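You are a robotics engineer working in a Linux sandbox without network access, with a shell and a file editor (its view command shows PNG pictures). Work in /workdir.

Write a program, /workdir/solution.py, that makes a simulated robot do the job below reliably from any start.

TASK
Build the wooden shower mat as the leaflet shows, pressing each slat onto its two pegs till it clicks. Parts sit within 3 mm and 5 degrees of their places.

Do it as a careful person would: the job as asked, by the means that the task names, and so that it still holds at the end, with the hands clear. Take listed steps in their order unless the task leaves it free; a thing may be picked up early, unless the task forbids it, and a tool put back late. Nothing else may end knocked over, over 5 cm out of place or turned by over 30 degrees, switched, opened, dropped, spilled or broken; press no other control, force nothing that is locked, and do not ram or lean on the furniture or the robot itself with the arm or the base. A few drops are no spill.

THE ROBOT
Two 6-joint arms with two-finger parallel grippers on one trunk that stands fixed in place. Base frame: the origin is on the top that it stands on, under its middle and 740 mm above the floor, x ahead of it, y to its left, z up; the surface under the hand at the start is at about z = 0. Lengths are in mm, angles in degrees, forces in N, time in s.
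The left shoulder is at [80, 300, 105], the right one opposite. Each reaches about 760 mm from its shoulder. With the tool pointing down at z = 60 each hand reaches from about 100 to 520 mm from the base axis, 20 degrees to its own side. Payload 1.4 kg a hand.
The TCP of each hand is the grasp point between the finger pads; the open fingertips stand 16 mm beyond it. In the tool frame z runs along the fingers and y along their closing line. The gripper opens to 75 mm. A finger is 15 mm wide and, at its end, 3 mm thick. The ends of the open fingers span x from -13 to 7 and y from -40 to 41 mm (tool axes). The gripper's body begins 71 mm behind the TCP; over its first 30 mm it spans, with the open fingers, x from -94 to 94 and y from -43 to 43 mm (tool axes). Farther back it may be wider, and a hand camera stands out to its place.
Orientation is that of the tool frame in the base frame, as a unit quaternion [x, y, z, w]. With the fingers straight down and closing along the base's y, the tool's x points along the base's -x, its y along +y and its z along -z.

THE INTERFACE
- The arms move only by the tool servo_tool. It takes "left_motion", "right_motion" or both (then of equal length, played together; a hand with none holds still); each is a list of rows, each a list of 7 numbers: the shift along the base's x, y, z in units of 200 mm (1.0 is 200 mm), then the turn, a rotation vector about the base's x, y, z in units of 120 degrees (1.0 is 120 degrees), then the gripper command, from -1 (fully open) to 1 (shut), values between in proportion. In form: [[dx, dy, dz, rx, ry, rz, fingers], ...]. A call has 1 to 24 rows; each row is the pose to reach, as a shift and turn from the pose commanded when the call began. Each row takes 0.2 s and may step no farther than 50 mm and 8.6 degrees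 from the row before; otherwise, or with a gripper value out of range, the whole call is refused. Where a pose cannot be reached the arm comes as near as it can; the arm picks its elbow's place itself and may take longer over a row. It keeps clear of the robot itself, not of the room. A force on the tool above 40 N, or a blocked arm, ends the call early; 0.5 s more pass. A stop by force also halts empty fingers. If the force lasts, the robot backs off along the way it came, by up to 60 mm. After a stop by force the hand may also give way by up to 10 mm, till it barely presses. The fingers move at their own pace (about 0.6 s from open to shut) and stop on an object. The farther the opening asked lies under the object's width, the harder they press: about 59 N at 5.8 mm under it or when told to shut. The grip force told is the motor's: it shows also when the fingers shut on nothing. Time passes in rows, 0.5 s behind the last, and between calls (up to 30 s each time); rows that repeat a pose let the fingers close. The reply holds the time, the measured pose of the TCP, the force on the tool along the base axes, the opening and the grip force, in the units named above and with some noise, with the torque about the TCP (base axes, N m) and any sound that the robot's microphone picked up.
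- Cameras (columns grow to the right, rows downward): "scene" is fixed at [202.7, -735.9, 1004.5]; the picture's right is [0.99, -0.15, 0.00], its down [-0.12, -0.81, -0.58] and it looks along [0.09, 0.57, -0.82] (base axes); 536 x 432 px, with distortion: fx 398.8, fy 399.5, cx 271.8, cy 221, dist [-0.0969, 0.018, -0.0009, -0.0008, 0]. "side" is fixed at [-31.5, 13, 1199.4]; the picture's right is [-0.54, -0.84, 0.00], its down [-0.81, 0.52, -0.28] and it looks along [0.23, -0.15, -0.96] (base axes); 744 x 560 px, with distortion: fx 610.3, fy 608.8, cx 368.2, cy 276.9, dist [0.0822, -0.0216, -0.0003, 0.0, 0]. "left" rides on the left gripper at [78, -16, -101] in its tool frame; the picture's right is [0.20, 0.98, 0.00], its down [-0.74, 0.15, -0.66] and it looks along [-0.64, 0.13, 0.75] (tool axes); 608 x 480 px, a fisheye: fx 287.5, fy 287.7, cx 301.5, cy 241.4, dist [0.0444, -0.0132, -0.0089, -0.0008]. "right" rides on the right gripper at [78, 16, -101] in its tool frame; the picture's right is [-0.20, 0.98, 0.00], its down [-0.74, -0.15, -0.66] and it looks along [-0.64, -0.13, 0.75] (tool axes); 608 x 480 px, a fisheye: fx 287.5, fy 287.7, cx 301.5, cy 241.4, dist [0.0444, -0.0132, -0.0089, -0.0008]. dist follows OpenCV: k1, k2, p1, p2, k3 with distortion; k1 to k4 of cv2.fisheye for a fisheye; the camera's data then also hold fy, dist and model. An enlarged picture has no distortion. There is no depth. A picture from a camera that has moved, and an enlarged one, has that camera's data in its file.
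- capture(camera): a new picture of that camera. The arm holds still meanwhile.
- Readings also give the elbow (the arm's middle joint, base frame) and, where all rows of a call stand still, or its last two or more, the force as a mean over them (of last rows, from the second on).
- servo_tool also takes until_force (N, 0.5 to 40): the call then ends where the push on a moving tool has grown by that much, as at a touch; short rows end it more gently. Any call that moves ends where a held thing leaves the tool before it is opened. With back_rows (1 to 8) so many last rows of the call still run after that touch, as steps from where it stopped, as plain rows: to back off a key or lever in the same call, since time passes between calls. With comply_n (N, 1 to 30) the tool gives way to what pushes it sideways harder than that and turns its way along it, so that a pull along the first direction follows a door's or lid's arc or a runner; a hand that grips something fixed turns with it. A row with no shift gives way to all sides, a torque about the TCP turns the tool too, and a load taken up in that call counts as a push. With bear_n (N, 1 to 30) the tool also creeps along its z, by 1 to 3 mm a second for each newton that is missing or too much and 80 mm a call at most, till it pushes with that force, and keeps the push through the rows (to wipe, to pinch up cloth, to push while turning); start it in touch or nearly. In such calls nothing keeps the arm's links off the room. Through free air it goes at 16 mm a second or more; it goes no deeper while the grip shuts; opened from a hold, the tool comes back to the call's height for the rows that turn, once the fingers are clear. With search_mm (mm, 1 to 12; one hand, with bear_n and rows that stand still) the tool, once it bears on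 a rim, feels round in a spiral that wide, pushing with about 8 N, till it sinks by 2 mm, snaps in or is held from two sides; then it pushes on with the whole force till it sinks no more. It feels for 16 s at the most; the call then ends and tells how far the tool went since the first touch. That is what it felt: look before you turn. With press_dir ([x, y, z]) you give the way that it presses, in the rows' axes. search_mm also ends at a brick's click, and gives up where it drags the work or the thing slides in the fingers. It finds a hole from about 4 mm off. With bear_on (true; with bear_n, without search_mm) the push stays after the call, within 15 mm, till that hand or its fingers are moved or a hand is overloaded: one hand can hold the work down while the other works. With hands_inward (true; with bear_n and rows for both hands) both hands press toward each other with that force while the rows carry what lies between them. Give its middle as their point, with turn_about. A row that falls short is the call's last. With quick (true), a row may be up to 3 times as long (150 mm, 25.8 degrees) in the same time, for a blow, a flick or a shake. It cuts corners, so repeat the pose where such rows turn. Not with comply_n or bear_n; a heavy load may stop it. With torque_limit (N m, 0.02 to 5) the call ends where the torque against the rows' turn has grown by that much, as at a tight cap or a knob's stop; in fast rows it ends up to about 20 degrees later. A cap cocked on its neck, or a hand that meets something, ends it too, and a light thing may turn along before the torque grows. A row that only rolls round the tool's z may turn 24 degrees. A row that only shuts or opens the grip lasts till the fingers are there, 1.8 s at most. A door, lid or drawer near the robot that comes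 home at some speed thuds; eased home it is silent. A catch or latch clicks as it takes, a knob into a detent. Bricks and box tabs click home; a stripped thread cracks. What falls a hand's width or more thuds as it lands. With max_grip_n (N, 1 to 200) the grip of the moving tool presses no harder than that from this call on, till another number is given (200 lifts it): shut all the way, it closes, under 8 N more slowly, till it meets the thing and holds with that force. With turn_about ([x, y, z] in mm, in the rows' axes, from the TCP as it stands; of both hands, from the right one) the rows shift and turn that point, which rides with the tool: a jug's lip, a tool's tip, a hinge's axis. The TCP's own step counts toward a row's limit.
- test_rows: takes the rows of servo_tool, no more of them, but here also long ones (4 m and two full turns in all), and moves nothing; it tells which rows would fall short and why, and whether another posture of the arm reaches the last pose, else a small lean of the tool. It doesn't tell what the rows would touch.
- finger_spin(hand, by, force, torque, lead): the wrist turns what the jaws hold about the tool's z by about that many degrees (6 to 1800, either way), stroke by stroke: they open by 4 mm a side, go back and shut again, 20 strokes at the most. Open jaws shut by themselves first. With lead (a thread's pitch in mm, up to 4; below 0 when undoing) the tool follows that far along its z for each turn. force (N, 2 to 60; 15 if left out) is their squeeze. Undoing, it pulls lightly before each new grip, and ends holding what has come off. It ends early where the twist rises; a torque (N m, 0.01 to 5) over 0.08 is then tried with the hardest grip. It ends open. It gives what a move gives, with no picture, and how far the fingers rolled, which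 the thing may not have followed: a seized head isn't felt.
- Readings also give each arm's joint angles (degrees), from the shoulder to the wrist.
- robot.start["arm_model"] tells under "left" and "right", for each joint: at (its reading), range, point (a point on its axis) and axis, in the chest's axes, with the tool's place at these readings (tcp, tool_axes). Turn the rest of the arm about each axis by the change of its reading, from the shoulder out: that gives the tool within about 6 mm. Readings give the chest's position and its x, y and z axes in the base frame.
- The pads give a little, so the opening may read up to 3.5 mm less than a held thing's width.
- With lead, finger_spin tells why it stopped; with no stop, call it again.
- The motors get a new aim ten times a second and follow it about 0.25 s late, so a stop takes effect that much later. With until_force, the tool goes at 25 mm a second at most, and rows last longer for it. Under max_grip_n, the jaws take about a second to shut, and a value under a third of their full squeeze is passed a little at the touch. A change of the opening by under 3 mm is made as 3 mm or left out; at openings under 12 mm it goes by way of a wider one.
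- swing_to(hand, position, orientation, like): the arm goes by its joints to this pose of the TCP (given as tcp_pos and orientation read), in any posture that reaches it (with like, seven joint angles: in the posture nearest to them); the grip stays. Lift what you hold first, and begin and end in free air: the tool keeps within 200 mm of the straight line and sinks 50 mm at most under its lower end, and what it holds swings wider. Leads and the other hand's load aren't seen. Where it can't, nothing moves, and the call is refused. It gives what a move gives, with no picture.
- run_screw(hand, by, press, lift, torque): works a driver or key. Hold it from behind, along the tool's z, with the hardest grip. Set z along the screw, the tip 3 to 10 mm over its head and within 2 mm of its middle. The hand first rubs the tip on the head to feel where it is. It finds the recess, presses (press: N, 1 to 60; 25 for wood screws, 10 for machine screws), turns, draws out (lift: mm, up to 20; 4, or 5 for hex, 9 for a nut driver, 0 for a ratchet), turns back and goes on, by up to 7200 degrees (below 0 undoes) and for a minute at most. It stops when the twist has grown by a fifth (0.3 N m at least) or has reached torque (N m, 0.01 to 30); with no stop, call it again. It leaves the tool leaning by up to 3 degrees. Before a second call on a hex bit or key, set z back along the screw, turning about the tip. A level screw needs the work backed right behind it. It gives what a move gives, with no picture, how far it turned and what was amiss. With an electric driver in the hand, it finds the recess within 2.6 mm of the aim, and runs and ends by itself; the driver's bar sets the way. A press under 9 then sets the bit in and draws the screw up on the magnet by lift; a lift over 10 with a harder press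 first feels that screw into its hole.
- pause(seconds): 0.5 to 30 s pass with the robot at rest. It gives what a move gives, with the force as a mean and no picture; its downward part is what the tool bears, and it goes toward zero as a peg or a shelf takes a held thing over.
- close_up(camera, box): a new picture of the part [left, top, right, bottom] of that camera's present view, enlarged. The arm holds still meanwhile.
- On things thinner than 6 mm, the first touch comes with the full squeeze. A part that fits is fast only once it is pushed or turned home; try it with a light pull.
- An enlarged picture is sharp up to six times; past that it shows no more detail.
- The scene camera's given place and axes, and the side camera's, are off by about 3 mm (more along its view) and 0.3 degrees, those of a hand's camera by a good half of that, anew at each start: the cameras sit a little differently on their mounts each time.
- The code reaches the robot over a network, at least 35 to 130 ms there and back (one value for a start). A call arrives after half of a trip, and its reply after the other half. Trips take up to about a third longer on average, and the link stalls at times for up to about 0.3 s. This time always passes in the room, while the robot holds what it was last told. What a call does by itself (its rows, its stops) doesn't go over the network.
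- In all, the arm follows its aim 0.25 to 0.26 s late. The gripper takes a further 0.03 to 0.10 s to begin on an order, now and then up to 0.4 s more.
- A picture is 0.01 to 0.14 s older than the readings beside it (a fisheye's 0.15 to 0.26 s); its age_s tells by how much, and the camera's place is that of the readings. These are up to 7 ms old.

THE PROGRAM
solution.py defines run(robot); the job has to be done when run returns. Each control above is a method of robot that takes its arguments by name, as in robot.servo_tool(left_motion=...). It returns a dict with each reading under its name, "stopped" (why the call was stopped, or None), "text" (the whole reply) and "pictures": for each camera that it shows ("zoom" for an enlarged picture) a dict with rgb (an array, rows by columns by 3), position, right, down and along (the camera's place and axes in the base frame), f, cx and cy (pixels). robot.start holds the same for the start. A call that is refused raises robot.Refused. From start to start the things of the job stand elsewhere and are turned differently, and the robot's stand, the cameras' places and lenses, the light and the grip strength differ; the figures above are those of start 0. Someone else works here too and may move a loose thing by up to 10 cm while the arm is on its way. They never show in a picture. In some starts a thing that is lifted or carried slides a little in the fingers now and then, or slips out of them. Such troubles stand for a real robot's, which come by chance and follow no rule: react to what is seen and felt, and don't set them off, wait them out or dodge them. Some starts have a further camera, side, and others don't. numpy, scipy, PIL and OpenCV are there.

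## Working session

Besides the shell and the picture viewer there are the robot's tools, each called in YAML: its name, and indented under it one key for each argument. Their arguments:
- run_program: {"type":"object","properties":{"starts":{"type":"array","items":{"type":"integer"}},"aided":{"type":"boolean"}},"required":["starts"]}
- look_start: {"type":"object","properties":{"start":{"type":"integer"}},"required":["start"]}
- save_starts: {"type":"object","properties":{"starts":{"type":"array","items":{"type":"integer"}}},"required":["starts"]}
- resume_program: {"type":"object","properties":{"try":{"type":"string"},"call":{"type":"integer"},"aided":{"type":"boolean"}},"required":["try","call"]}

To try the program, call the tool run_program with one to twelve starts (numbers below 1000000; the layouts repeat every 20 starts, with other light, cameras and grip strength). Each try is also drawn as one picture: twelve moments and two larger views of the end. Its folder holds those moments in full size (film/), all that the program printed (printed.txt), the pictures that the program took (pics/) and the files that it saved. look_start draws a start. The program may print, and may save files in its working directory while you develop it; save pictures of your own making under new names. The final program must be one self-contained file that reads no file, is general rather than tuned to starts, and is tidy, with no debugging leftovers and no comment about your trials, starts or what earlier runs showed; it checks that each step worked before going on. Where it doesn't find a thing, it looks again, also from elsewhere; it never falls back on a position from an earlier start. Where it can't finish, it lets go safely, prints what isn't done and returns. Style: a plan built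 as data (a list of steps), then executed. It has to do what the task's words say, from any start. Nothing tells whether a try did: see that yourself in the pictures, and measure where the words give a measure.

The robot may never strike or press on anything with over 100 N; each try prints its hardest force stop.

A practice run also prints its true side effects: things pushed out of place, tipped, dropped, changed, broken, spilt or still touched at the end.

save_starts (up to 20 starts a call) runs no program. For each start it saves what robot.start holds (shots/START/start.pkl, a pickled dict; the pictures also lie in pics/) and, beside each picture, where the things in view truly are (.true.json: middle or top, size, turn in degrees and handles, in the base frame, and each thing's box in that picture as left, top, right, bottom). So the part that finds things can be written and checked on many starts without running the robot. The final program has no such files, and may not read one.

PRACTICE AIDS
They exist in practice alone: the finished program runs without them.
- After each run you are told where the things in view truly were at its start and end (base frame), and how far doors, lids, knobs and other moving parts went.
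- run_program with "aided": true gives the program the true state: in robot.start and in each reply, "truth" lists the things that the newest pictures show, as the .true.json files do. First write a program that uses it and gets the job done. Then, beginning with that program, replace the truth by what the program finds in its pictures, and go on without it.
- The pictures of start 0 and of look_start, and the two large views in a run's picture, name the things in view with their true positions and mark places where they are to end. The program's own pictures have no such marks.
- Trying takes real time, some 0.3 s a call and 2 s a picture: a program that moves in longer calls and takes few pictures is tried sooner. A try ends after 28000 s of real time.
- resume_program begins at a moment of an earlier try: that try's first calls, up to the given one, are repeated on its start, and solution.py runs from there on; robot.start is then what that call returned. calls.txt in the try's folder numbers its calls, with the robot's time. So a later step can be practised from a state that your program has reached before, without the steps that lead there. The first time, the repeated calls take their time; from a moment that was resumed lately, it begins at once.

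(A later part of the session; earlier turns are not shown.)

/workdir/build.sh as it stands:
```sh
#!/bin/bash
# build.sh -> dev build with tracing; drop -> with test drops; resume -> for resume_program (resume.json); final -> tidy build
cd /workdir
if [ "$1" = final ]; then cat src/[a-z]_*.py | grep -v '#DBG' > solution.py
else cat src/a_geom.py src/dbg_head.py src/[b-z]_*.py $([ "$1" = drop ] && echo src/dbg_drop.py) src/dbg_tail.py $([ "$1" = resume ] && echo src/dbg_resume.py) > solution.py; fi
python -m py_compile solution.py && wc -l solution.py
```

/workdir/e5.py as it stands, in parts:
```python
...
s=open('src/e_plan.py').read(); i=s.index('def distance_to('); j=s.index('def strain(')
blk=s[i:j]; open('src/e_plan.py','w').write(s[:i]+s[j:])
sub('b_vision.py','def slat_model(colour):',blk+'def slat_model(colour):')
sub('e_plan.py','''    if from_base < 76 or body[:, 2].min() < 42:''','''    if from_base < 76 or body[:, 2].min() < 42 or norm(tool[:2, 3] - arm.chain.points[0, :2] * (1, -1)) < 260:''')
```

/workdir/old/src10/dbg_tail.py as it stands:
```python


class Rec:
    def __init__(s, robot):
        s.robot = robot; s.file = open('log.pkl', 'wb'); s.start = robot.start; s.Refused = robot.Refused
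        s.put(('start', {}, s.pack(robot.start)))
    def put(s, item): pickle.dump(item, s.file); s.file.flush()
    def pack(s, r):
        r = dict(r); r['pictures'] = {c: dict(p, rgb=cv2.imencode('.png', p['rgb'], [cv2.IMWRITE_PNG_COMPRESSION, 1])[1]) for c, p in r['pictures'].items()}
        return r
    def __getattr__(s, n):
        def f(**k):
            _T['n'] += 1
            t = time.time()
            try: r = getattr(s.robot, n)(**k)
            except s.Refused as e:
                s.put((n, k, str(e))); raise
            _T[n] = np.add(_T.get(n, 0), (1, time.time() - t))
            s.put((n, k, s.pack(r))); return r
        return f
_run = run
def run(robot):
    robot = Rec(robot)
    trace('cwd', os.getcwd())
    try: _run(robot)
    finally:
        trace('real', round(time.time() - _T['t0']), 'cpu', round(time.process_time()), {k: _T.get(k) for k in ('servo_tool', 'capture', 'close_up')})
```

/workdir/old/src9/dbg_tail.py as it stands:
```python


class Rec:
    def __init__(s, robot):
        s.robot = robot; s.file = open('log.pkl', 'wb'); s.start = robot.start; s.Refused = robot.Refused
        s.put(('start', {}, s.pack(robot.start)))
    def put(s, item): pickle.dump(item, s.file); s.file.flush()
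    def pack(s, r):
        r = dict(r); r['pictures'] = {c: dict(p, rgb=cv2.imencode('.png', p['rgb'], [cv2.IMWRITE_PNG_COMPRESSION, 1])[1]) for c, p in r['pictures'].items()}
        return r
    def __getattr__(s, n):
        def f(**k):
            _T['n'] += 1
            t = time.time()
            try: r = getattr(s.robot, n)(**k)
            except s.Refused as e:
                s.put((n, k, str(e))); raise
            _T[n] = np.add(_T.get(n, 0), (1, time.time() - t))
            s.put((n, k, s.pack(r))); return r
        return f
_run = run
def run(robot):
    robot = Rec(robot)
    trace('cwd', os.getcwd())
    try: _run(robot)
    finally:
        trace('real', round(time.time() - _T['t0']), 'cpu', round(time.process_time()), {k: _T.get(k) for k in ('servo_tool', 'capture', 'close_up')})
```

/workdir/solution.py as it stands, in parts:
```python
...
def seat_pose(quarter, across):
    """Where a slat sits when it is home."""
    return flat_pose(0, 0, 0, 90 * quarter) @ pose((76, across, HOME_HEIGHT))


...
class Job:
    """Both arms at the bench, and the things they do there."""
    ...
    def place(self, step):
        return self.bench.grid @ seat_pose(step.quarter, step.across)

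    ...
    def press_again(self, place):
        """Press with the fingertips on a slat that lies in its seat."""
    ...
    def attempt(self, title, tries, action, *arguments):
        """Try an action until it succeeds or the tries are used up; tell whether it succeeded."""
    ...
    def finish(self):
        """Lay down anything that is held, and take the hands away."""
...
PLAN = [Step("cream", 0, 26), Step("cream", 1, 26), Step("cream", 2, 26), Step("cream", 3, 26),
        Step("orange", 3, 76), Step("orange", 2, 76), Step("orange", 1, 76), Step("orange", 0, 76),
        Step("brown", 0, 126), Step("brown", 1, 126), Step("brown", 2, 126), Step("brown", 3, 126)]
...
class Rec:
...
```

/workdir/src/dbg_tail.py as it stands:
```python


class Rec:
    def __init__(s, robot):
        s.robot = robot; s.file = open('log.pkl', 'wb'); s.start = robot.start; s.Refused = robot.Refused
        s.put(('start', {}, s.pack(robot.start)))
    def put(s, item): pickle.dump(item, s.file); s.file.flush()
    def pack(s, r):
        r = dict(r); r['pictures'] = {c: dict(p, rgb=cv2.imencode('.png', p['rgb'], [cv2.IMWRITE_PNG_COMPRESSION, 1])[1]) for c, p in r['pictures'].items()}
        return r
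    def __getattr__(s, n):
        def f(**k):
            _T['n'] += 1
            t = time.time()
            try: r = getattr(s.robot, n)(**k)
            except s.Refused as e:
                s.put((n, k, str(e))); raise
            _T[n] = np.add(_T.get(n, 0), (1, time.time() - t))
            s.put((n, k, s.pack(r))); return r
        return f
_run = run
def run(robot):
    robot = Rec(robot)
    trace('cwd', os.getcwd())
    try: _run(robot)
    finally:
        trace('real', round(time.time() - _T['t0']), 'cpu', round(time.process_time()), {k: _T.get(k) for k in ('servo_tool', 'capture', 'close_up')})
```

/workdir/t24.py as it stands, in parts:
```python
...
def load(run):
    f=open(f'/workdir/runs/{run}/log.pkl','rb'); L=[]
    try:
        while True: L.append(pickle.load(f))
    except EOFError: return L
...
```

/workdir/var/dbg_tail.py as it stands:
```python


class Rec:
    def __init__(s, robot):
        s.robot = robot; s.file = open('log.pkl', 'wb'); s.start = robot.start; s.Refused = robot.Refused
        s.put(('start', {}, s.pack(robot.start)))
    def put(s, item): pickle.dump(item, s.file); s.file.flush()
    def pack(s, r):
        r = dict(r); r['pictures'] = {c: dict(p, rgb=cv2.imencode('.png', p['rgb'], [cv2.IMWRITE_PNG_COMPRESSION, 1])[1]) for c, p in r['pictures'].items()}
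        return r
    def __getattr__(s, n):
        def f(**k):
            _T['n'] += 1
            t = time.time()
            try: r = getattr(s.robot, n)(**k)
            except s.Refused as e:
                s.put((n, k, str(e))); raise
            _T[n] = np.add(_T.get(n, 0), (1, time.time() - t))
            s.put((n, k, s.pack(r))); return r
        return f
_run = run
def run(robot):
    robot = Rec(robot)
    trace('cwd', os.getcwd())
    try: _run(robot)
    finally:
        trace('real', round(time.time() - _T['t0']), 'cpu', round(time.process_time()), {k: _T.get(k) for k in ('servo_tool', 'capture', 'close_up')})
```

run_program:
  starts: [412,413,414,415,416,417,418,419,435,437,440,455]

```text
start 412: the program ran to its end; ended at 808 s after 440 calls; force stops 0; side effects: none; picture: runs/027_start412/film.png
truly, at the start (base frame, mm): cream slat middle [240.0, 220.0, 20.0], turned 0.0 degrees; cream slat middle [240.0, -286.0, 20.0], turned 0.0 degrees; cream slat middle [403.0, 372.0, 20.0], turned 0.0 degrees; cream slat middle [403.0, -210.0, 20.0], turned 0.0 degrees; orange slat middle [237.0, 401.0, 20.0], turned -83.0 degrees; orange slat middle [240.0, -210.0, 20.0], turned 0.0 degrees; orange slat middle [403.0, 296.0, 20.0], turned 0.0 degrees; orange slat middle [411.0, -436.0, 18.0], turned 73.0 degrees; brown slat middle [389.0, 444.0, 17.0], turned 0.0 degrees; brown slat middle [288.0, -408.0, 20.0], turned -90.0 degrees; brown slat middle [403.0, 220.0, 20.0], turned 0.0 degrees; brown slat middle [430.0, -297.0, 20.0], turned 1.0 degrees; drainage grid middle [320.0, 5.0, 20.0], turned -90.0 degrees; shower mat kit board middle [320.0, 5.0, 10.0], turned -90.0 degrees; leaflet middle [590.0, 5.0, 133.0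], turned -90.0 degrees
truly, at the end (base frame, mm): cream slat middle [293.0, 82.0, 27.0], turned -90.0 degrees; cream slat middle [243.0, -20.0, 27.0], turned 0.0 degrees; cream slat middle [395.0, 32.0, 27.0], turned 0.0 degrees; cream slat middle [345.0, -70.0, 27.0], turned 90.0 degrees; orange slat middle [243.0, 82.0, 27.0], turned 90.0 degrees; orange slat middle [243.0, -70.0, 27.0], turned 1.0 degrees; orange slat middle [395.0, 82.0, 27.0], turned 1.0 degrees; orange slat middle [395.0, -70.0, 27.0], turned -90.0 degrees; brown slat middle [395.0, 132.0, 27.0], turned 0.0 degrees; brown slat middle [445.0, -70.0, 27.0], turned 90.0 degrees; brown slat middle [193.0, 82.0, 27.0], turned -90.0 degrees; brown slat middle [243.0, -120.0, 27.0], turned 0.0 degrees; tape strip middle [389.0, 860.0, 97.0], its own corners [[367.0, 847.0, 124.0], [388.0, 835.0, 124.0], [410.0, 872.0, 69.0], [389.0, 884.0, 69.0]], 73% lying open; tape strip middle [432.0, 835.0, 97.0], its own corners [[411.0, 822.0, 124.0], [431.0, 810.0, 124.0], [453.0, 847.0, 69.0], [432.0, 859.0, 69.0]], 72% lying open
brown slat, far left: stopped in row 5 (left hand): the held thing left the tool; the commanded pose is now the measured one
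All twelve slats clicked home.

start 413: the program ran to its end; ended at 770 s after 437 calls; force stops 0; side effects: none; picture: runs/027_start413/film.png
truly, at the start (base frame, mm): cream slat middle [290.0, 320.0, 20.0], turned 0.0 degrees; cream slat middle [223.0, -244.0, 20.0], turned 98.0 degrees; cream slat middle [437.0, 533.0, 20.0], turned 139.0 degrees; cream slat middle [453.0, -110.0, 20.0], turned 0.0 degrees; orange slat middle [231.0, 510.0, 20.0], turned -135.0 degrees; orange slat middle [290.0, -110.0, 20.0], turned 0.0 degrees; orange slat middle [472.0, 402.0, 20.0], turned -8.0 degrees; orange slat middle [493.0, -302.0, 20.0], turned 137.0 degrees; brown slat middle [216.0, 404.0, 20.0], turned -5.0 degrees; brown slat middle [318.0, -308.0, 20.0], turned 60.0 degrees; brown slat middle [453.0, 320.0, 20.0], turned 0.0 degrees; brown slat middle [453.0, -186.0, 20.0], turned 0.0 degrees; drainage grid middle [370.0, 105.0, 20.0], turned -90.0 degrees; shower mat kit board middle [370.0, 105.0, 10.0], turned -90.0 degrees
truly, at the end (base frame, mm): cream slat middle [343.0, 181.0, 27.0], turned -90.0 degrees; cream slat middle [395.0, 29.0, 27.0], turned 90.0 degrees; cream slat middle [293.0, 79.0, 27.0], turned -180.0 degrees; cream slat middle [445.0, 131.0, 27.0], turned 0.0 degrees; orange slat middle [293.0, 181.0, 27.0], turned 90.0 degrees; orange slat middle [293.0, 29.0, 27.0], turned 0.0 degrees; orange slat middle [445.0, 181.0, 27.0], turned 1.0 degrees; orange slat middle [445.0, 29.0, 27.0], turned -90.0 degrees; brown slat middle [243.0, 181.0, 27.0], turned -90.0 degrees; brown slat middle [293.0, -21.0, 27.0], turned 0.0 degrees; brown slat middle [445.0, 231.0, 27.0], turned 0.0 degrees; brown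 slat middle [495.0, 29.0, 27.0], turned 90.0 degrees
All twelve slats clicked home.

start 414: the program ran to its end; ended at 805 s after 484 calls; force stops 0; side effects: none; picture: runs/027_start414/film.png
truly, at the start (base frame, mm): cream slat middle [290.0, 220.0, 20.0], turned 0.0 degrees; cream slat middle [290.0, -286.0, 20.0], turned 0.0 degrees; cream slat middle [440.0, 400.0, 20.0], turned -136.0 degrees; cream slat middle [407.0, -218.0, 20.0], turned -5.0 degrees; orange slat middle [269.0, 447.0, 18.0], turned 101.0 degrees; orange slat middle [216.0, -201.0, 20.0], turned 18.0 degrees; orange slat middle [453.0, 296.0, 20.0], turned 0.0 degrees; orange slat middle [453.0, -362.0, 20.0], turned 0.0 degrees; brown slat middle [228.0, 302.0, 20.0], turned -165.0 degrees; brown slat middle [226.0, -355.0, 20.0], turned 2.0 degrees; brown slat middle [453.0, 220.0, 20.0], turned 0.0 degrees; brown slat middle [426.0, -419.0, 20.0], turned -177.0 degrees; drainage grid middle [370.0, 5.0, 20.0], turned -90.0 degrees; shower mat kit board middle [370.0, 5.0, 10.0], turned -90.0 degrees; leaflet middle [645.0, -19.0, 133.0], turned -89.0 degrees
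truly, at the end (base frame, mm): cream slat middle [343.0, 82.0, 27.0], turned -90.0 degrees; cream slat middle [293.0, -20.0, 27.0], turned 0.0 degrees; cream slat middle [445.0, 32.0, 27.0], turned -180.0 degrees; cream slat middle [395.0, -70.0, 27.0], turned 90.0 degrees; orange slat middle [293.0, 82.0, 27.0], turned -90.0 degrees; orange slat middle [293.0, -70.0, 27.0], turned 0.0 degrees; orange slat middle [445.0, 82.0, 27.0], turned 0.0 degrees; orange slat middle [445.0, -70.0, 27.0], turned 90.0 degrees; brown slat middle [243.0, 82.0, 27.0], turned 90.0 degrees; brown slat middle [495.0, -70.0, 27.0], turned -90.0 degrees; brown slat middle [445.0, 132.0, 27.0], turned 0.0 degrees; brown slat middle [293.0, -120.0, 27.0], turned 179.0 degrees
cream slat, far right: the slat was lost from sight
brown slat, near left: stopped in row 7 (left hand): the held thing left the tool; the commanded pose is now the measured one
All twelve slats clicked home.

start 415: the program ran to its end; ended at 795 s after 455 calls; force stops 0; side effects: none; picture: runs/027_start415/film.png
truly, at the start (base frame, mm): cream slat middle [290.0, 320.0, 20.0], turned 0.0 degrees; cream slat middle [235.0, -180.0, 20.0], turned 13.0 degrees; cream slat middle [522.0, 532.0, 20.0], turned 100.0 degrees; cream slat middle [453.0, -110.0, 20.0], turned 0.0 degrees; orange slat middle [289.0, 501.0, 20.0], turned 46.0 degrees; orange slat middle [290.0, -110.0, 20.0], turned 0.0 degrees; orange slat middle [529.0, 401.0, 20.0], turned 175.0 degrees; orange slat middle [491.0, -260.0, 20.0], turned 163.0 degrees; brown slat middle [290.0, 396.0, 20.0], turned 0.0 degrees; brown slat middle [316.0, -287.0, 20.0], turned 18.0 degrees; brown slat middle [453.0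, 320.0, 20.0], turned 0.0 degrees; brown slat middle [453.0, -186.0, 20.0], turned 0.0 degrees; drainage grid middle [370.0, 105.0, 20.0], turned -90.0 degrees; shower mat kit board middle [370.0, 105.0, 10.0], turned -90.0 degrees; leaflet middle [640.0, 105.0, 133.0], turned -90.0 degrees
truly, at the end (base frame, mm): cream slat middle [343.0, 181.0, 27.0], turned -90.0 degrees; cream slat middle [293.0, 79.0, 27.0], turned 180.0 degrees; cream slat middle [445.0, 131.0, 27.0], turned 0.0 degrees; cream slat middle [395.0, 29.0, 27.0], turned 90.0 degrees; orange slat middle [293.0, 181.0, 27.0], turned -90.0 degrees; orange slat middle [293.0, 29.0, 27.0], turned 0.0 degrees; orange slat middle [445.0, 181.0, 27.0], turned -180.0 degrees; orange slat middle [445.0, 29.0, 27.0], turned -90.0 degrees; brown slat middle [243.0, 181.0, 27.0], turned -90.0 degrees; brown slat middle [293.0, -21.0, 27.0], turned 0.0 degrees; brown slat middle [445.0, 231.0, 27.0], turned 0.0 degrees; brown slat middle [495.0, 29.0, 27.0], turned 90.0 degrees
All twelve slats clicked home.

start 416: the program ran to its end; ended at 721 s after 426 calls; force stops 0; side effects: none; picture: runs/027_start416/film.png
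truly, at the start (base frame, mm): cream slat middle [255.0, 232.0, 20.0], turned -178.0 degrees; cream slat middle [240.0, -290.0, 20.0], turned -14.0 degrees; cream slat middle [418.0, 402.0, 20.0], turned 20.0 degrees; cream slat middle [453.0, -210.0, 20.0], turned 0.0 degrees; orange slat middle [207.0, 402.0, 20.0], turned 36.0 degrees; orange slat middle [290.0, -210.0, 20.0], turned 0.0 degrees; orange slat middle [453.0, 296.0, 20.0], turned 0.0 degrees; orange slat middle [520.0, -390.0, 20.0], turned -122.0 degrees; brown slat middle [290.0, 296.0, 20.0], turned 0.0 degrees; brown slat middle [297.0, -415.0, 20.0], turned 162.0 degrees; brown slat middle [453.0, 220.0, 20.0], turned 0.0 degrees; brown slat middle [453.0, -286.0, 20.0], turned 0.0 degrees; drainage grid middle [370.0, 5.0, 20.0], turned -90.0 degrees; shower mat kit board middle [370.0, 5.0, 10.0], turned -90.0 degrees; leaflet middle [647.0, -10.0, 133.0], turned -90.0 degrees
truly, at the end (base frame, mm): cream slat middle [343.0, 82.0, 27.0], turned 90.0 degrees; cream slat middle [293.0, -20.0, 27.0], turned 0.0 degrees; cream slat middle [445.0, 32.0, 27.0], turned 0.0 degrees; cream slat middle [395.0, -70.0, 27.0], turned 90.0 degrees; orange slat middle [293.0, 82.0, 27.0], turned -90.0 degrees; orange slat middle [293.0, -70.0, 27.0], turned 0.0 degrees; orange slat middle [445.0, 82.0, 27.0], turned 0.0 degrees; orange slat middle [445.0, -70.0, 27.0], turned -90.0 degrees; brown slat middle [243.0, 82.0, 27.0], turned -90.0 degrees; brown slat middle [293.0, -120.0, 27.0], turned -179.0 degrees; brown slat middle [445.0, 132.0, 27.0], turned 0.0 degrees; brown slat middle [495.0, -70.0, 27.0], turned 90.0 degrees
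All twelve slats clicked home.

start 417: the program ran to its end; ended at 774 s after 428 calls; force stops 0; side effects: none; picture: runs/027_start417/film.png
truly, at the start (base frame, mm): cream slat middle [290.0, 220.0, 20.0], turned 0.0 degrees; cream slat middle [290.0, -286.0, 20.0], turned 0.0 degrees; cream slat middle [489.0, 447.0, 18.0], turned -121.0 degrees; cream slat middle [453.0, -210.0, 20.0], turned 0.0 degrees; orange slat middle [245.0, 448.0, 16.0], turned -174.0 degrees; orange slat middle [290.0, -210.0, 20.0], turned 0.0 degrees; orange slat middle [453.0, 296.0, 20.0], turned 0.0 degrees; orange slat middle [428.0, -414.0, 20.0], turned -72.0 degrees; brown slat middle [286.0, 345.0, 20.0], turned -142.0 degrees; brown slat middle [230.0, -434.0, 19.0], turned 82.0 degrees; brown slat middle [453.0, 220.0, 20.0], turned 0.0 degrees; brown slat middle [453.0, -286.0, 20.0], turned 0.0 degrees; drainage grid middle [370.0, 5.0, 20.0], turned -90.0 degrees; shower mat kit board middle [370.0, 5.0, 10.0], turned -90.0 degrees; leaflet middle [644.0, 17.0, 133.0], turned -91.0 degrees
truly, at the end (base frame, mm): cream slat middle [343.0, 81.0, 27.0], turned -90.0 degrees; cream slat middle [293.0, -21.0, 27.0], turned 0.0 degrees; cream slat middle [445.0, 32.0, 27.0], turned 180.0 degrees; cream slat middle [395.0, -71.0, 27.0], turned 90.0 degrees; orange slat middle [445.0, 82.0, 27.0], turned 180.0 degrees; orange slat middle [293.0, -71.0, 27.0], turned 0.0 degrees; orange slat middle [293.0, 81.0, 27.0], turned -90.0 degrees; orange slat middle [445.0, -70.0, 27.0], turned 90.0 degrees; brown slat middle [243.0, 81.0, 27.0], turned 90.0 degrees; brown slat middle [495.0, -70.0, 27.0], turned -90.0 degrees; brown slat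 middle [445.0, 132.0, 27.0], turned 0.0 degrees; brown slat middle [293.0, -121.0, 27.0], turned 0.0 degrees
All twelve slats clicked home.

start 418: the program ran to its end; ended at 827 s after 454 calls; force stops 0; side effects: none; picture: runs/027_start418/film.png
truly, at the start (base frame, mm): cream slat middle [290.0, 220.0, 20.0], turned 0.0 degrees; cream slat middle [290.0, -286.0, 20.0], turned 0.0 degrees; cream slat middle [413.0, 363.0, 20.0], turned -175.0 degrees; cream slat middle [453.0, -210.0, 20.0], turned 0.0 degrees; orange slat middle [201.0, 403.0, 19.0], turned -176.0 degrees; orange slat middle [475.0, -282.0, 20.0], turned 172.0 degrees; orange slat middle [453.0, 296.0, 20.0], turned 0.0 degrees; orange slat middle [453.0, -362.0, 20.0], turned 0.0 degrees; brown slat middle [290.0, 296.0, 20.0], turned 0.0 degrees; brown slat middle [212.0, -195.0, 20.0], turned 174.0 degrees; brown slat middle [453.0, 220.0, 20.0], turned 0.0 degrees; brown slat middle [407.0, -430.0, 18.0], turned -6.0 degrees; drainage grid middle [370.0, 5.0, 20.0], turned -90.0 degrees; shower mat kit board middle [370.0, 5.0, 10.0], turned -90.0 degrees; leaflet middle [643.0, -25.0, 133.0], turned -90.0 degrees
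truly, at the end (base frame, mm): cream slat middle [343.0, 81.0, 27.0], turned -90.0 degrees; cream slat middle [293.0, -21.0, 27.0], turned 0.0 degrees; cream slat middle [445.0, 32.0, 27.0], turned -180.0 degrees; cream slat middle [395.0, -71.0, 27.0], turned 90.0 degrees; orange slat middle [445.0, 82.0, 27.0], turned -180.0 degrees; orange slat middle [445.0, -70.0, 27.0], turned -90.0 degrees; orange slat middle [293.0, 81.0, 27.0], turned -90.0 degrees; orange slat middle [293.0, -71.0, 27.0], turned 0.0 degrees; brown slat middle [243.0, 81.0, 27.0], turned -90.0 degrees; brown slat middle [495.0, -70.0, 27.0], turned 90.0 degrees; brown slat middle [445.0, 132.0, 27.0], turned 1.0 degrees; brown slat middle [294.0, -121.0, 27.0], turned 0.0 degrees
orange slat, near left: stopped in row 6 (left hand): the held thing left the tool; the commanded pose is now the measured one
All twelve slats clicked home.

start 419: the program ran to its end; ended at 763 s after 438 calls; force stops 0; side effects: none; picture: runs/027_start419/film.png
truly, at the start (base frame, mm): cream slat middle [290.0, 220.0, 20.0], turned 0.0 degrees; cream slat middle [290.0, -286.0, 20.0], turned 0.0 degrees; cream slat middle [475.0, 438.0, 20.0], turned -79.0 degrees; cream slat middle [453.0, -210.0, 20.0], turned 0.0 degrees; orange slat middle [215.0, 397.0, 20.0], turned -162.0 degrees; orange slat middle [220.0, -201.0, 20.0], turned 5.0 degrees; orange slat middle [453.0, 296.0, 20.0], turned 0.0 degrees; orange slat middle [430.0, -391.0, 20.0], turned 95.0 degrees; brown slat middle [290.0, 296.0, 20.0], turned 0.0 degrees; brown slat middle [516.0, -393.0, 20.0], turned 107.0 degrees; brown slat middle [453.0, 220.0, 20.0], turned 0.0 degrees; brown slat middle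 [453.0, -286.0, 20.0], turned 0.0 degrees; drainage grid middle [370.0, 5.0, 20.0], turned -90.0 degrees; shower mat kit board middle [370.0, 5.0, 10.0], turned -90.0 degrees; leaflet middle [644.0, 7.0, 133.0], turned -91.0 degrees
truly, at the end (base frame, mm): cream slat middle [344.0, 82.0, 27.0], turned -90.0 degrees; cream slat middle [294.0, -20.0, 27.0], turned 0.0 degrees; cream slat middle [446.0, 32.0, 27.0], turned 180.0 degrees; cream slat middle [396.0, -70.0, 27.0], turned 90.0 degrees; orange slat middle [294.0, 82.0, 27.0], turned 90.0 degrees; orange slat middle [294.0, -70.0, 27.0], turned 0.0 degrees; orange slat middle [446.0, 82.0, 27.0], turned 0.0 degrees; orange slat middle [446.0, -70.0, 27.0], turned -90.0 degrees; brown slat middle [244.0, 82.0, 27.0], turned -90.0 degrees; brown slat middle [496.0, -71.0, 27.0], turned -90.0 degrees; brown slat middle [445.0, 131.0, 28.0], turned 0.0 degrees; brown slat middle [294.0, -120.0, 27.0], turned 0.0 degrees
cream slat, near right: the slat is not where it was seen
All twelve slats clicked home.

start 435: the program ran to its end; ended at 1175 s after 647 calls; force stops 0; side effects: none; picture: runs/027_start435/film.png
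truly, at the start (base frame, mm): cream slat middle [290.0, 320.0, 20.0], turned 0.0 degrees; cream slat middle [235.0, -180.0, 20.0], turned 13.0 degrees; cream slat middle [522.0, 532.0, 20.0], turned 100.0 degrees; cream slat middle [453.0, -110.0, 20.0], turned 0.0 degrees; orange slat middle [289.0, 501.0, 20.0], turned 46.0 degrees; orange slat middle [290.0, -110.0, 20.0], turned 0.0 degrees; orange slat middle [529.0, 401.0, 20.0], turned 175.0 degrees; orange slat middle [491.0, -260.0, 20.0], turned 163.0 degrees; brown slat middle [290.0, 396.0, 20.0], turned 0.0 degrees; brown slat middle [316.0, -287.0, 20.0], turned 18.0 degrees; brown slat middle [453.0, 320.0, 20.0], turned 0.0 degrees; brown slat middle [453.0, -186.0, 20.0], turned 0.0 degrees; drainage grid middle [370.0, 105.0, 20.0], turned -90.0 degrees; shower mat kit board middle [370.0, 105.0, 10.0], turned -90.0 degrees; leaflet middle [640.0, 105.0, 133.0], turned -90.0 degrees
truly, at the end (base frame, mm): cream slat middle [445.0, 131.0, 27.0], turned 0.0 degrees; cream slat middle [395.0, 29.0, 27.0], turned 90.0 degrees; cream slat middle [343.0, 181.0, 27.0], turned 90.0 degrees; cream slat middle [293.0, 79.0, 27.0], turned 0.0 degrees; orange slat middle [293.0, 181.0, 27.0], turned -90.0 degrees; orange slat middle [293.0, 29.0, 27.0], turned 0.0 degrees; orange slat middle [445.0, 181.0, 27.0], turned -180.0 degrees; orange slat middle [445.0, 29.0, 27.0], turned -90.0 degrees; brown slat middle [243.0, 181.0, 27.0], turned -90.0 degrees; brown slat middle [293.0, -21.0, 27.0], turned 0.0 degrees; brown slat middle [445.0, 231.0, 27.0], turned 0.0 degrees; brown slat middle [495.0, 29.0, 27.0], turned 90.0 degrees
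cream slat, far left: the fingers did not get round the slat
cream slat, far left: the slat did not go onto its pegs
cream slat, near right: stopped in row 7 (right hand): the held thing left the tool; the commanded pose is now the measured one
cream slat, near right: stopped in row 7 (right hand): the held thing left the tool; the commanded pose is now the measured one
cream slat, near right: stopped in row 6 (right hand): the held thing left the tool; the commanded pose is now the measured one
All twelve slats clicked home.

start 437: the program ran to its end; ended at 964 s after 553 calls; force stops 0; side effects: none; picture: runs/027_start437/film.png
truly, at the start (base frame, mm): cream slat middle [290.0, 220.0, 20.0], turned 0.0 degrees; cream slat middle [290.0, -286.0, 20.0], turned 0.0 degrees; cream slat middle [489.0, 447.0, 18.0], turned -121.0 degrees; cream slat middle [453.0, -210.0, 20.0], turned 0.0 degrees; orange slat middle [245.0, 448.0, 16.0], turned -174.0 degrees; orange slat middle [290.0, -210.0, 20.0], turned 0.0 degrees; orange slat middle [453.0, 296.0, 20.0], turned 0.0 degrees; orange slat middle [428.0, -414.0, 20.0], turned -72.0 degrees; brown slat middle [286.0, 345.0, 20.0], turned -142.0 degrees; brown slat middle [230.0, -434.0, 19.0], turned 82.0 degrees; brown slat middle [453.0, 220.0, 20.0], turned 0.0 degrees; brown slat middle [453.0, -286.0, 20.0], turned 0.0 degrees; drainage grid middle [370.0, 5.0, 20.0], turned -90.0 degrees; shower mat kit board middle [370.0, 5.0, 10.0], turned -90.0 degrees; leaflet middle [644.0, 17.0, 133.0], turned -91.0 degrees
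truly, at the end (base frame, mm): cream slat middle [343.0, 82.0, 27.0], turned -90.0 degrees; cream slat middle [293.0, -21.0, 27.0], turned 0.0 degrees; cream slat middle [445.0, 32.0, 27.0], turned 180.0 degrees; cream slat middle [395.0, -70.0, 27.0], turned 90.0 degrees; orange slat middle [445.0, 82.0, 27.0], turned -180.0 degrees; orange slat middle [293.0, -71.0, 27.0], turned 0.0 degrees; orange slat middle [293.0, 81.0, 27.0], turned -90.0 degrees; orange slat middle [445.0, -70.0, 27.0], turned 90.0 degrees; brown slat middle [243.0, 81.0, 27.0], turned 90.0 degrees; brown slat middle [495.0, -70.0, 27.0], turned -90.0 degrees; brown slat middle [445.0, 132.0, 27.0], turned 0.0 degrees; brown slat middle [293.0, -121.0, 27.0], turned 0.0 degrees
orange slat, far left: the slat sits askew in the fingers
orange slat, far left: the slat did not go onto its pegs
All twelve slats clicked home.

start 440: the program ran to its end; ended at 840 s after 497 calls; force stops 0; side effects: none; picture: runs/027_start440/film.png
truly, at the start (base frame, mm): cream slat middle [252.0, 167.0, 20.0], turned -14.0 degrees; cream slat middle [290.0, -336.0, 20.0], turned 0.0 degrees; cream slat middle [460.0, 378.0, 20.0], turned 31.0 degrees; cream slat middle [453.0, -260.0, 20.0], turned 0.0 degrees; orange slat middle [248.0, 352.0, 20.0], turned -131.0 degrees; orange slat middle [220.0, -240.0, 20.0], turned 171.0 degrees; orange slat middle [498.0, 277.0, 20.0], turned -178.0 degrees; orange slat middle [519.0, -506.0, 14.0], turned 30.0 degrees; brown slat middle [290.0, 246.0, 20.0], turned 0.0 degrees; brown slat middle [213.0, -481.0, 18.0], turned 173.0 degrees; brown slat middle [453.0, 170.0, 20.0], turned 0.0 degrees; brown slat middle [429.0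, -370.0, 20.0], turned -105.0 degrees; drainage grid middle [370.0, -45.0, 20.0], turned -90.0 degrees; shower mat kit board middle [370.0, -45.0, 10.0], turned -90.0 degrees; leaflet middle [642.0, -65.0, 133.0], turned -90.0 degrees
truly, at the end (base frame, mm): cream slat middle [343.0, 31.0, 27.0], turned -90.0 degrees; cream slat middle [293.0, -71.0, 27.0], turned 0.0 degrees; cream slat middle [445.0, -19.0, 27.0], turned 0.0 degrees; cream slat middle [395.0, -121.0, 27.0], turned 90.0 degrees; orange slat middle [293.0, 31.0, 27.0], turned 90.0 degrees; orange slat middle [445.0, -121.0, 27.0], turned 90.0 degrees; orange slat middle [445.0, 31.0, 27.0], turned -180.0 degrees; orange slat middle [293.0, -121.0, 27.0], turned 0.0 degrees; brown slat middle [243.0, 31.0, 27.0], turned -90.0 degrees; brown slat middle [495.0, -121.0, 27.0], turned -90.0 degrees; brown slat middle [445.0, 81.0, 27.0], turned 0.0 degrees; brown slat middle [293.0, -171.0, 27.0], turned 180.0 degrees; tape strip middle [439.0, 810.0, 97.0], its own corners [[417.0, 797.0, 124.0], [438.0, 785.0, 124.0], [460.0, 822.0, 69.0], [439.0, 834.0, 69.0]], 73% lying open
cream slat, near left: stopped in row 6 (left hand): the held thing left the tool; the commanded pose is now the measured one
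orange slat, near right: the slat sits askew in the fingers
All twelve slats clicked home.

start 455: the program ran to its end; ended at 1095 s after 565 calls; force stops 0; side effects: none; picture: runs/027_start455/film.png
truly, at the start (base frame, mm): cream slat middle [290.0, 320.0, 20.0], turned 0.0 degrees; cream slat middle [235.0, -180.0, 20.0], turned 13.0 degrees; cream slat middle [522.0, 532.0, 20.0], turned 100.0 degrees; cream slat middle [453.0, -110.0, 20.0], turned 0.0 degrees; orange slat middle [289.0, 501.0, 20.0], turned 46.0 degrees; orange slat middle [290.0, -110.0, 20.0], turned 0.0 degrees; orange slat middle [529.0, 401.0, 20.0], turned 175.0 degrees; orange slat middle [491.0, -260.0, 20.0], turned 163.0 degrees; brown slat middle [290.0, 396.0, 20.0], turned 0.0 degrees; brown slat middle [316.0, -287.0, 20.0], turned 18.0 degrees; brown slat middle [453.0, 320.0, 20.0], turned 0.0 degrees; brown slat middle [453.0, -186.0, 20.0], turned 0.0 degrees; drainage grid middle [370.0, 105.0, 20.0], turned -90.0 degrees; shower mat kit board middle [370.0, 105.0, 10.0], turned -90.0 degrees; leaflet middle [640.0, 105.0, 133.0], turned -90.0 degrees
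truly, at the end (base frame, mm): cream slat middle [445.0, 131.0, 27.0], turned 0.0 degrees; cream slat middle [293.0, 79.0, 27.0], turned 0.0 degrees; cream slat middle [343.0, 181.0, 27.0], turned -90.0 degrees; cream slat middle [395.0, 29.0, 27.0], turned 90.0 degrees; orange slat middle [293.0, 181.0, 27.0], turned -90.0 degrees; orange slat middle [293.0, 29.0, 27.0], turned 0.0 degrees; orange slat middle [445.0, 181.0, 27.0], turned -180.0 degrees; orange slat middle [445.0, 29.0, 27.0], turned -90.0 degrees; brown slat middle [243.0, 181.0, 27.0], turned -90.0 degrees; brown slat middle [294.0, -21.0, 27.0], turned 0.0 degrees; brown slat middle [445.0, 231.0, 27.0], turned 0.0 degrees; brown slat middle [495.0, 29.0, 27.0], turned 90.0 degrees
cream slat, far left: stopped in row 7 (left hand): the held thing left the tool; the commanded pose is now the measured one
cream slat, far left: the slat is not where it was seen
cream slat, near left: the slat sits askew in the fingers
brown slat, far left: stopped in row 7 (left hand): the held thing left the tool; the commanded pose is now the measured one
brown slat, far right: the slat needs another grip
All twelve slats clicked home.
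```

```bash
cd /workdir; grep -c "heard: snap" runs/027_start419/trace.txt; grep -n "pop" runs/02[67]*/trace.txt | cut -c1-200; ./tr.sh 027_start419
```

```text
12
== 027_start419
24 l(0,15)58 ag 1.7 1.0 P(0,-0,1) F16 13 snap I(0.99,0.7,1.5) cre 0
57 l(0,0)58 ag 0.7 P(-0,-0,2) F28 20 snap I(1.0,0.4,-0.4) cre 1
 !! 91 the slat is not where it was seen
96 r(13,8)58 ag 1.4 0.8 P(-0,-0,-0) F16 14 snap I(0.98,0.1,-0.8) cre 2
125 r(0,15)58 ag 0.4 P(0,-0,0) F16 12 snap I(0.97,0.3,-0.2) cre 3
154 r(0,15)58 ag 1.1 0.7 P(-0,0,4) F20 18 snap I(1.0,0.4,-0.3) ora 3
189 r(13,0)58 ag 3.5 1.6 0.7 P(-0,0,2) F20 16 snap I(0.97,0.5,0.6) ora 2
226 l(13,-8)58 ag 0.9 P(-0,-0,1) F28 22 snap I(0.96,0.4,0.7) ora 1
261 l(0,8)58 ag 1.6 0.5 P(-0,1,1) F28 23 snap I(0.96,0.8,2.9) ora 0
297 l(0,8)58 ag 0.5 P(-0,0,1) F16 15 snap I(0.89,0.3,3.3) bro 0
323 l(0,0)58 agg 2.4 2.0 0.9 P(0,-1,2) F16 17 snap I(0.91,1.0,-0.1) bro 1
361 r(-13,8)58 ag 0.7 P(0,-1,1) F16 14 snap I(0.83,0.2,1.5) bro 2
392 r(0,29)58 ag 3.3 1.5 0.3 P(-1,0,2) F24 20 snap I(0.89,1.0,-1.5) bro 3
 438 real 1084 cpu 126 {'servo_tool': array([321. , 655.2]), 'capture': array([111. ,  93.6]), 'close_up': array([6., 4.])}
```

View /workdir/runs/027_start419/film.png

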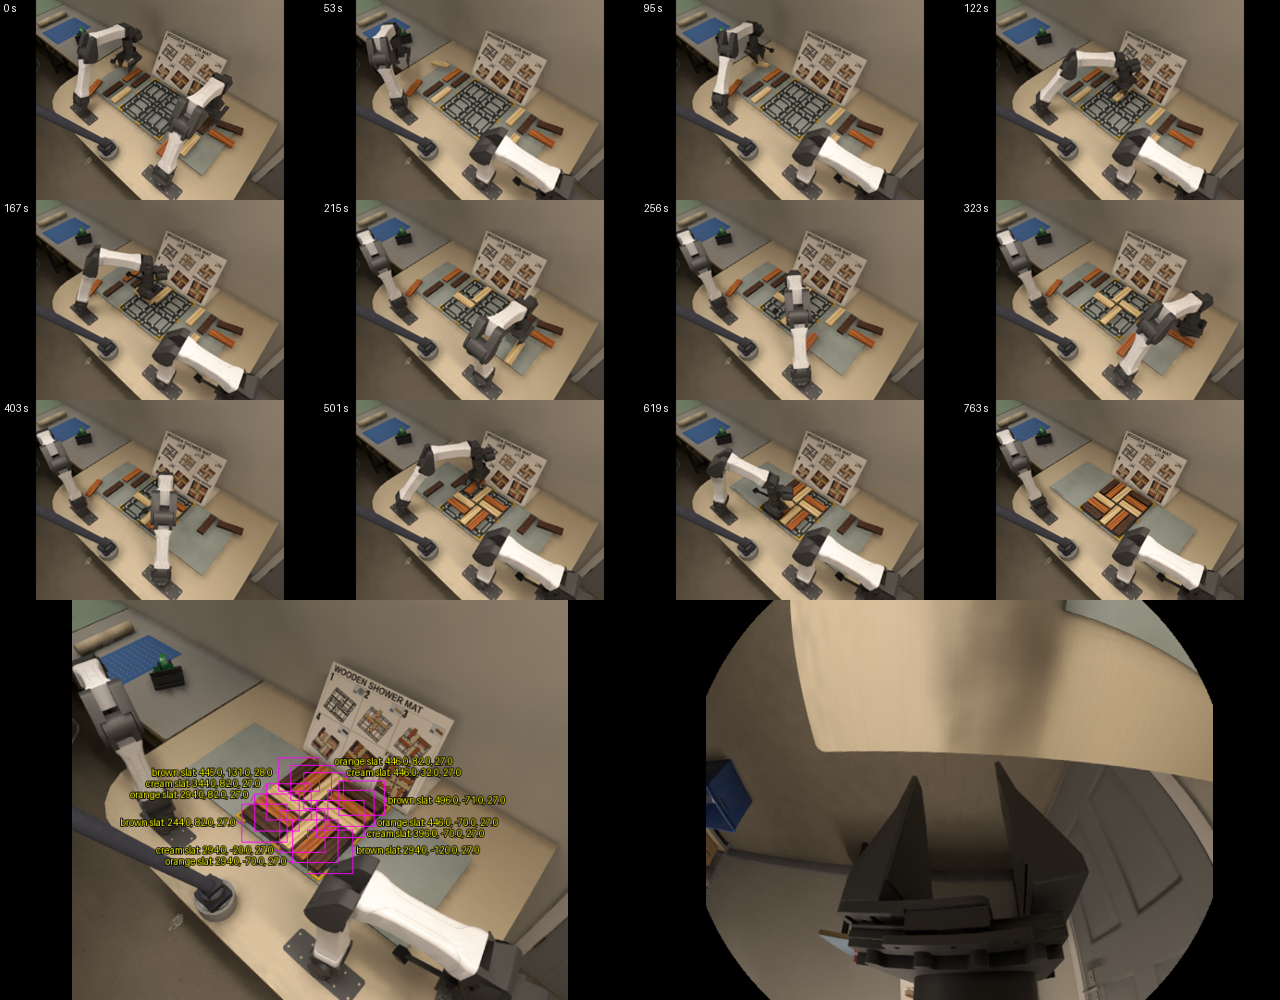

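```bash
cd /workdir && awk '$1>=312 && $1<=323' runs/027_start419/trace.txt | cut -c1-190; head -c 700 shots/0/pics/*scene.true.json; echo; tail -3 runs/027_start419/calls.txt
cat > /tmp/test_tail.py <<'E'


def _test(robot):
    first = pickle.load(open("/workdir/runs/027_start419/log.pkl", 'rb'))[2]
    first['pictures'] = {c: dict(p, rgb=cv2.imdecode(p['rgb'], 1)) for c, p in first['pictures'].items()}
    robot.start = dict(first, **{k: v for k, v in robot.start.items() if k != 'pictures'})
    robot = Rec(robot)
    job = Job(robot)
    for arm in job.arms:
        arm.adrift, arm.opening = True, min(arm.gap, 75)
    job.bench.seated = [(seat_pose(s.quarter, s.across), s.colour) for s in PLAN]
    job.attempt('ready', 3, lambda: None)
    job.press_again(job.place(PLAN[8]))
    print('clicks on pressing again', [arm.clicks for arm in job.arms])
    job.finish()
run = _test
E
./build.sh && cat /tmp/test_tail.py >> solution.py
```

```text
 312   send left 6 cmd-q [-0.1 -0.2  0.7 -0.7  0.   0.1] F [6.9, -1.4, 2.2] gap 39.4  
 312     step [ 0.  -0.   2.2 -2.5  0.   0. ] short [ 0.  -0.  -0.2  0.3  0.   0. ] miss [ 0.8  0.  -0.9  0.2  0.1 -0. ] sag [-0.1 -0.2 -0.4  0.3 -0.   0.1] play [0.4 1.6 1.2 1.1 1.  0.9]
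 313   look left c313 397 0.81 [-1.4  0.2 -0.9  0.5  0.4  0.3] spread [0.1 0.2 0.2 0.1 0.1 0.1] 
 313   held 142 0.95 [ 0.  -0.5 -0.  -0.1 -0.2  0.2] still 0.95
 313 steer 14 [-0.5 -0.2 -1.8  0.8  0.3  0.1]
 314   send left 10 cmd-q [-0.2  2.3 -0.4  0.5  0.   0.1] F [-10.8, 4.5, 1.1] gap 39.4  
 315   look left c315 350 0.89 [ 1.   0.1  1.2 -0.1 -0.2  0.1] spread [0.1 0.2 0.2 0.1 0.1 0.1] 
 315   held 142 0.96 [-0.2  0.4  0.2 -0.2 -0.5 -0.1] still 0.96
 315 on pegs [-0.   0.2  0.8 -1.2 -0.4  0.2] 
 316   send left 4 cmd-q [-0.4  2.2  2.8 -1.5  0.  -0.2] F [7.2, -3.2, 13.2] gap 39.1  ['heard: snap']
 316 pressed 16 15 snap
 317   send left 4 cmd-q [-0.3 -1.   0.9 -1.  -0.5 -0.2] F [4.8, -2.1, 1.7] gap 39.1  
 318   send left 5 cmd-q [-0.1 -0.2 -0.5  0.4 -0.   0.1] F [0.0, -0.7, -0.3] gap 46.3  
 319   send left 6 cmd-q [-0.2 -2.2 -0.2  0.8 -0.1  0. ] F [3.9, -2.6, -3.6] gap 46.3  
 319     step [ 0.  -2.1  0.   0.5  0.   0. ] short [-0.  -0.4  0.  -0.6 -0.  -0. ] miss [-1.7  1.  -1.9  0.5 -0.3  0.3] sag [-0.1 -0.3 -0.4  0.1 -0.   0.1] play [0.4 1.7 1.2 1.  1.  0.9]
 320   send left 6 cmd-q [-0.2 -0.1 -1.5  1.2 -1.  -0.8] F [-7.2, 2.7, -5.2] gap 46.3  
 320     step [ 0.  -0.  -7.9  7.7 -0.2 -0.3] short [-0.   0.   0.2  0.2 -0.  -0. ] miss [ 1.3 -1.1  2.6  0.1 -1.  -0. ] sag [-0.1 -0.3 -0.4  0.2 -0.   0.1] play [0.4 1.7 1.2 1.  1.  0.9]
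 321   look left c321 702 0.92 [ 2.   0.  -0.6 -0.  -0.5  0.2] spread [0.2 0.2 0.2 0.1 0.2 0.1] 
 321 inspect 148 0.89 [-0.3 -0.1  3.3  0.1 -0.4 -0.1] brown
 321 DONE Step(colour='brown', quarter=0, across=126)
 322   send left 13 cmd-q [-0.7 -1.3  0.9 -0.7 -1.2 -1.5] F [7.4, -1.1, 2.9] gap 46.3  
 323   look left c323 481 0.89 [-2.6 -1.3  2.8  0.5  0.3  0.1] spread [0.2 0.4 0.2 0.1 0.1 0.1] 
 323   loose b 518,-393,18 y107 t0 e187 | b 445,-285,18 y180 t1 e81 | b 293,299,19 y180 t0 e160
 323 grasp left (0, 0) 58 1.3 [292.8 298.9  19. ] tilt 0 middle [-1.  -2.1 -1.9 -2.2 -2.2]
{"time_s": 0.0, "things": [{"name": "cream slat", "centre": [252.0, 167.0, 20.0], "size": [140.0, 40.0, 16.0], "yaw": -14.0, "tilt": 0, "foot_top_z": [12.0, 28.0], "box": [223, 162, 267, 176]}, {"name": "cream slat", "centre": [290.0, -336.0, 20.0], "size": [140.0, 40.0, 16.0], "yaw": 0.0, "tilt": 0, "foot_top_z": [12.0, 28.0], "box": [254, 297, 309, 321]}, {"name": "cream slat", "centre": [460.0, 378.0, 20.0], "size": [140.0, 40.0, 16.0], "yaw": 31.0, "tilt": 0, "foot_top_z": [12.0, 28.0], "box": [276, 115, 312, 133]}, {"name": "cream slat", "centre": [453.0, -260.0, 20.0], "size": [140.0, 40.0, 16.0], "yaw": 0.0, "tilt": 0, "foot_top_z": [12.0, 28.0], "box": [308, 265, 359, 286]}, {"name":
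436 759.7 s servo_tool
437 761.3 s servo_tool
438 762.9 s servo_tool
1710 solution.py
```

resume_program:
  try: "027_start419"
  call: 438

```text
start 419: the program ran to its end; ended at 858 s after 51 calls; force stops 0; side effects: none; picture: runs/028_start419/film.png
truly, at the start (base frame, mm): cream slat middle [290.0, 220.0, 20.0], turned 0.0 degrees; cream slat middle [290.0, -286.0, 20.0], turned 0.0 degrees; cream slat middle [475.0, 438.0, 20.0], turned -79.0 degrees; cream slat middle [453.0, -210.0, 20.0], turned 0.0 degrees; orange slat middle [215.0, 397.0, 20.0], turned -162.0 degrees; orange slat middle [220.0, -201.0, 20.0], turned 5.0 degrees; orange slat middle [453.0, 296.0, 20.0], turned 0.0 degrees; orange slat middle [430.0, -391.0, 20.0], turned 95.0 degrees; brown slat middle [290.0, 296.0, 20.0], turned 0.0 degrees; brown slat middle [516.0, -393.0, 20.0], turned 107.0 degrees; brown slat middle [453.0, 220.0, 20.0], turned 0.0 degrees; brown slat middle [453.0, -286.0, 20.0], turned 0.0 degrees; drainage grid middle [370.0, 5.0, 20.0], turned -90.0 degrees; shower mat kit board middle [370.0, 5.0, 10.0], turned -90.0 degrees; leaflet middle [644.0, 7.0, 133.0], turned -91.0 degrees
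truly, at the end (base frame, mm): cream slat middle [344.0, 81.0, 27.0], turned -90.0 degrees; cream slat middle [294.0, -20.0, 27.0], turned 0.0 degrees; cream slat middle [446.0, 31.0, 27.0], turned 180.0 degrees; cream slat middle [396.0, -71.0, 27.0], turned 90.0 degrees; orange slat middle [294.0, 82.0, 27.0], turned 90.0 degrees; orange slat middle [294.0, -70.0, 27.0], turned 0.0 degrees; orange slat middle [446.0, 81.0, 27.0], turned 0.0 degrees; orange slat middle [446.0, -71.0, 27.0], turned -90.0 degrees; brown slat middle [244.0, 82.0, 27.0], turned -90.0 degrees; brown slat middle [496.0, -71.0, 27.0], turned -90.0 degrees; brown slat middle [446.0, 131.0, 27.0], turned 0.0 degrees; brown slat middle [293.0, -120.0, 27.0], turned 0.0 degrees
clicks on pressing again [0, 0]
```

```bash
cd /workdir && ./build.sh; ./tr.sh 027_start435 | head -9; ./tr.sh 027_start437 | sed -n 8,13p; ./tr.sh 027_start455 | head -8
```

```text
1710 solution.py
== 027_start435
24 l(13,22)52 aaggggg !! 52 the fingers did not get round the slat
57 l(0,15)58 aag H73(124,0.94:-2,11,-0) 0.4 P(0,0,7) P(1,0,7) 0.9 P(-0,1,6) P(0,1,6) 1.0 P(0,0,6) P(1,0,6) 0.7 P(-2,1,6) P(-1,1,6) 0.5 P(0,2,6) P(1,2,6) 0.4 P(1,-2,6) P(2,-2,6) !! 132 the slat did not go onto its pegs
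 1.4 I(0.99,12.6,-2.8)165 l(-13,15)58 ag 1.5 1.2 P(1,-0,1) F24 20 snap I(1.0,0.4,-0.1) cre 0
200 l(-13,-8)58 aagg NP218 H218(102,0.91:-1,-0,0) 0.9 P(0,-0,1) F20 17 snap I(1.0,0.2,-0.9) cre 1
239 r(13,8)58 ag !! 251 stopped in row 7 (right hand): the held thing left the tool; t
260 r(0,8)58 ag !! 269 stopped in row 7 (right hand): the held thing left the tool; t
296 r(0,15)58 ag !! 307 stopped in row 6 (right hand): the held thing left the tool; t
316 r(-13,15)58 ag 1.1 P(-1,-0,0) F16 13 snap I(1.0,0.2,-0.8) cre 2
226 l(0,8)58 ag 1.8 1.6 0.9 P(-0,0,1) F20 14 snap I(0.99,0.4,-0.4) ora 1
261 l(0,8)58 ag H271(129,0.93:-0,-1,0) !! 271 the slat sits askew in the fingers
 H276(133,0.96:1,4,-1) 1.0 I(1.0,1.7,-1.9)283 l(0,15)58 ag H294(114,0.92:-2,6,-1) 1.9 0.8 P(-1,1,8) 1.1 P(-1,1,8) 0.4 P(1,0,8) 1.4 1.3 1.2 P(-3,0,7) 0.4 P(-0,2,8) 0.6 P(-0,-2,7) !! 347 the slat did not go onto its pegs
 1.3 I(1.0,4.0,-1.1)380 l(-13,8)58 ag 1.2 1.2 0.6 P(0,-0,1) F24 20 snap I(0.99,0.8,0.4) ora 0
419 l(0,8)58 ag 1.5 0.8 P(-0,-0,2) F16 16 snap I(0.97,0.1,1.1) bro 0
447 l(0,0)58 ag 2.0 1.5 3.7 1.3 P(0,-1,2) F16 15 snap I(0.95,0.9,0.7) bro 1
== 027_start455
24 l(0,22)58 aag !! 39 stopped in row 7 (left hand): the held thing left the tool; th
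 NP50 !! 50 the slat is not where it was seen
 NP5274 l(0,8)58 ag 3.0 0.8 P(0,0,1) F24 19 snap I(0.98,0.4,0.7) cre 0
107 l(-26,-15)58 aag NP123 H123(69,0.73:-5,8,3) !! 123 the slat sits askew in the fingers
 H126(98,0.84:0,2,-4) H130(86,0.91:1,-1,2) 16.8 5.6 I(0.99,2.7,1.5)143 l(0,15)58 ag 1.9 0.4 P(0,0,2) F24 20 snap I(1.0,0.1,-0.3) cre 1
185 r(13,8)58 ag 0.9 0.7 P(-0,-0,0) F16 18 snap I(1.0,0.2,0.4) cre 2
221 r(0,15)58 ag 0.4 P(0,0,1) F24 19 snap I(0.98,0.6,1.2) cre 3
```

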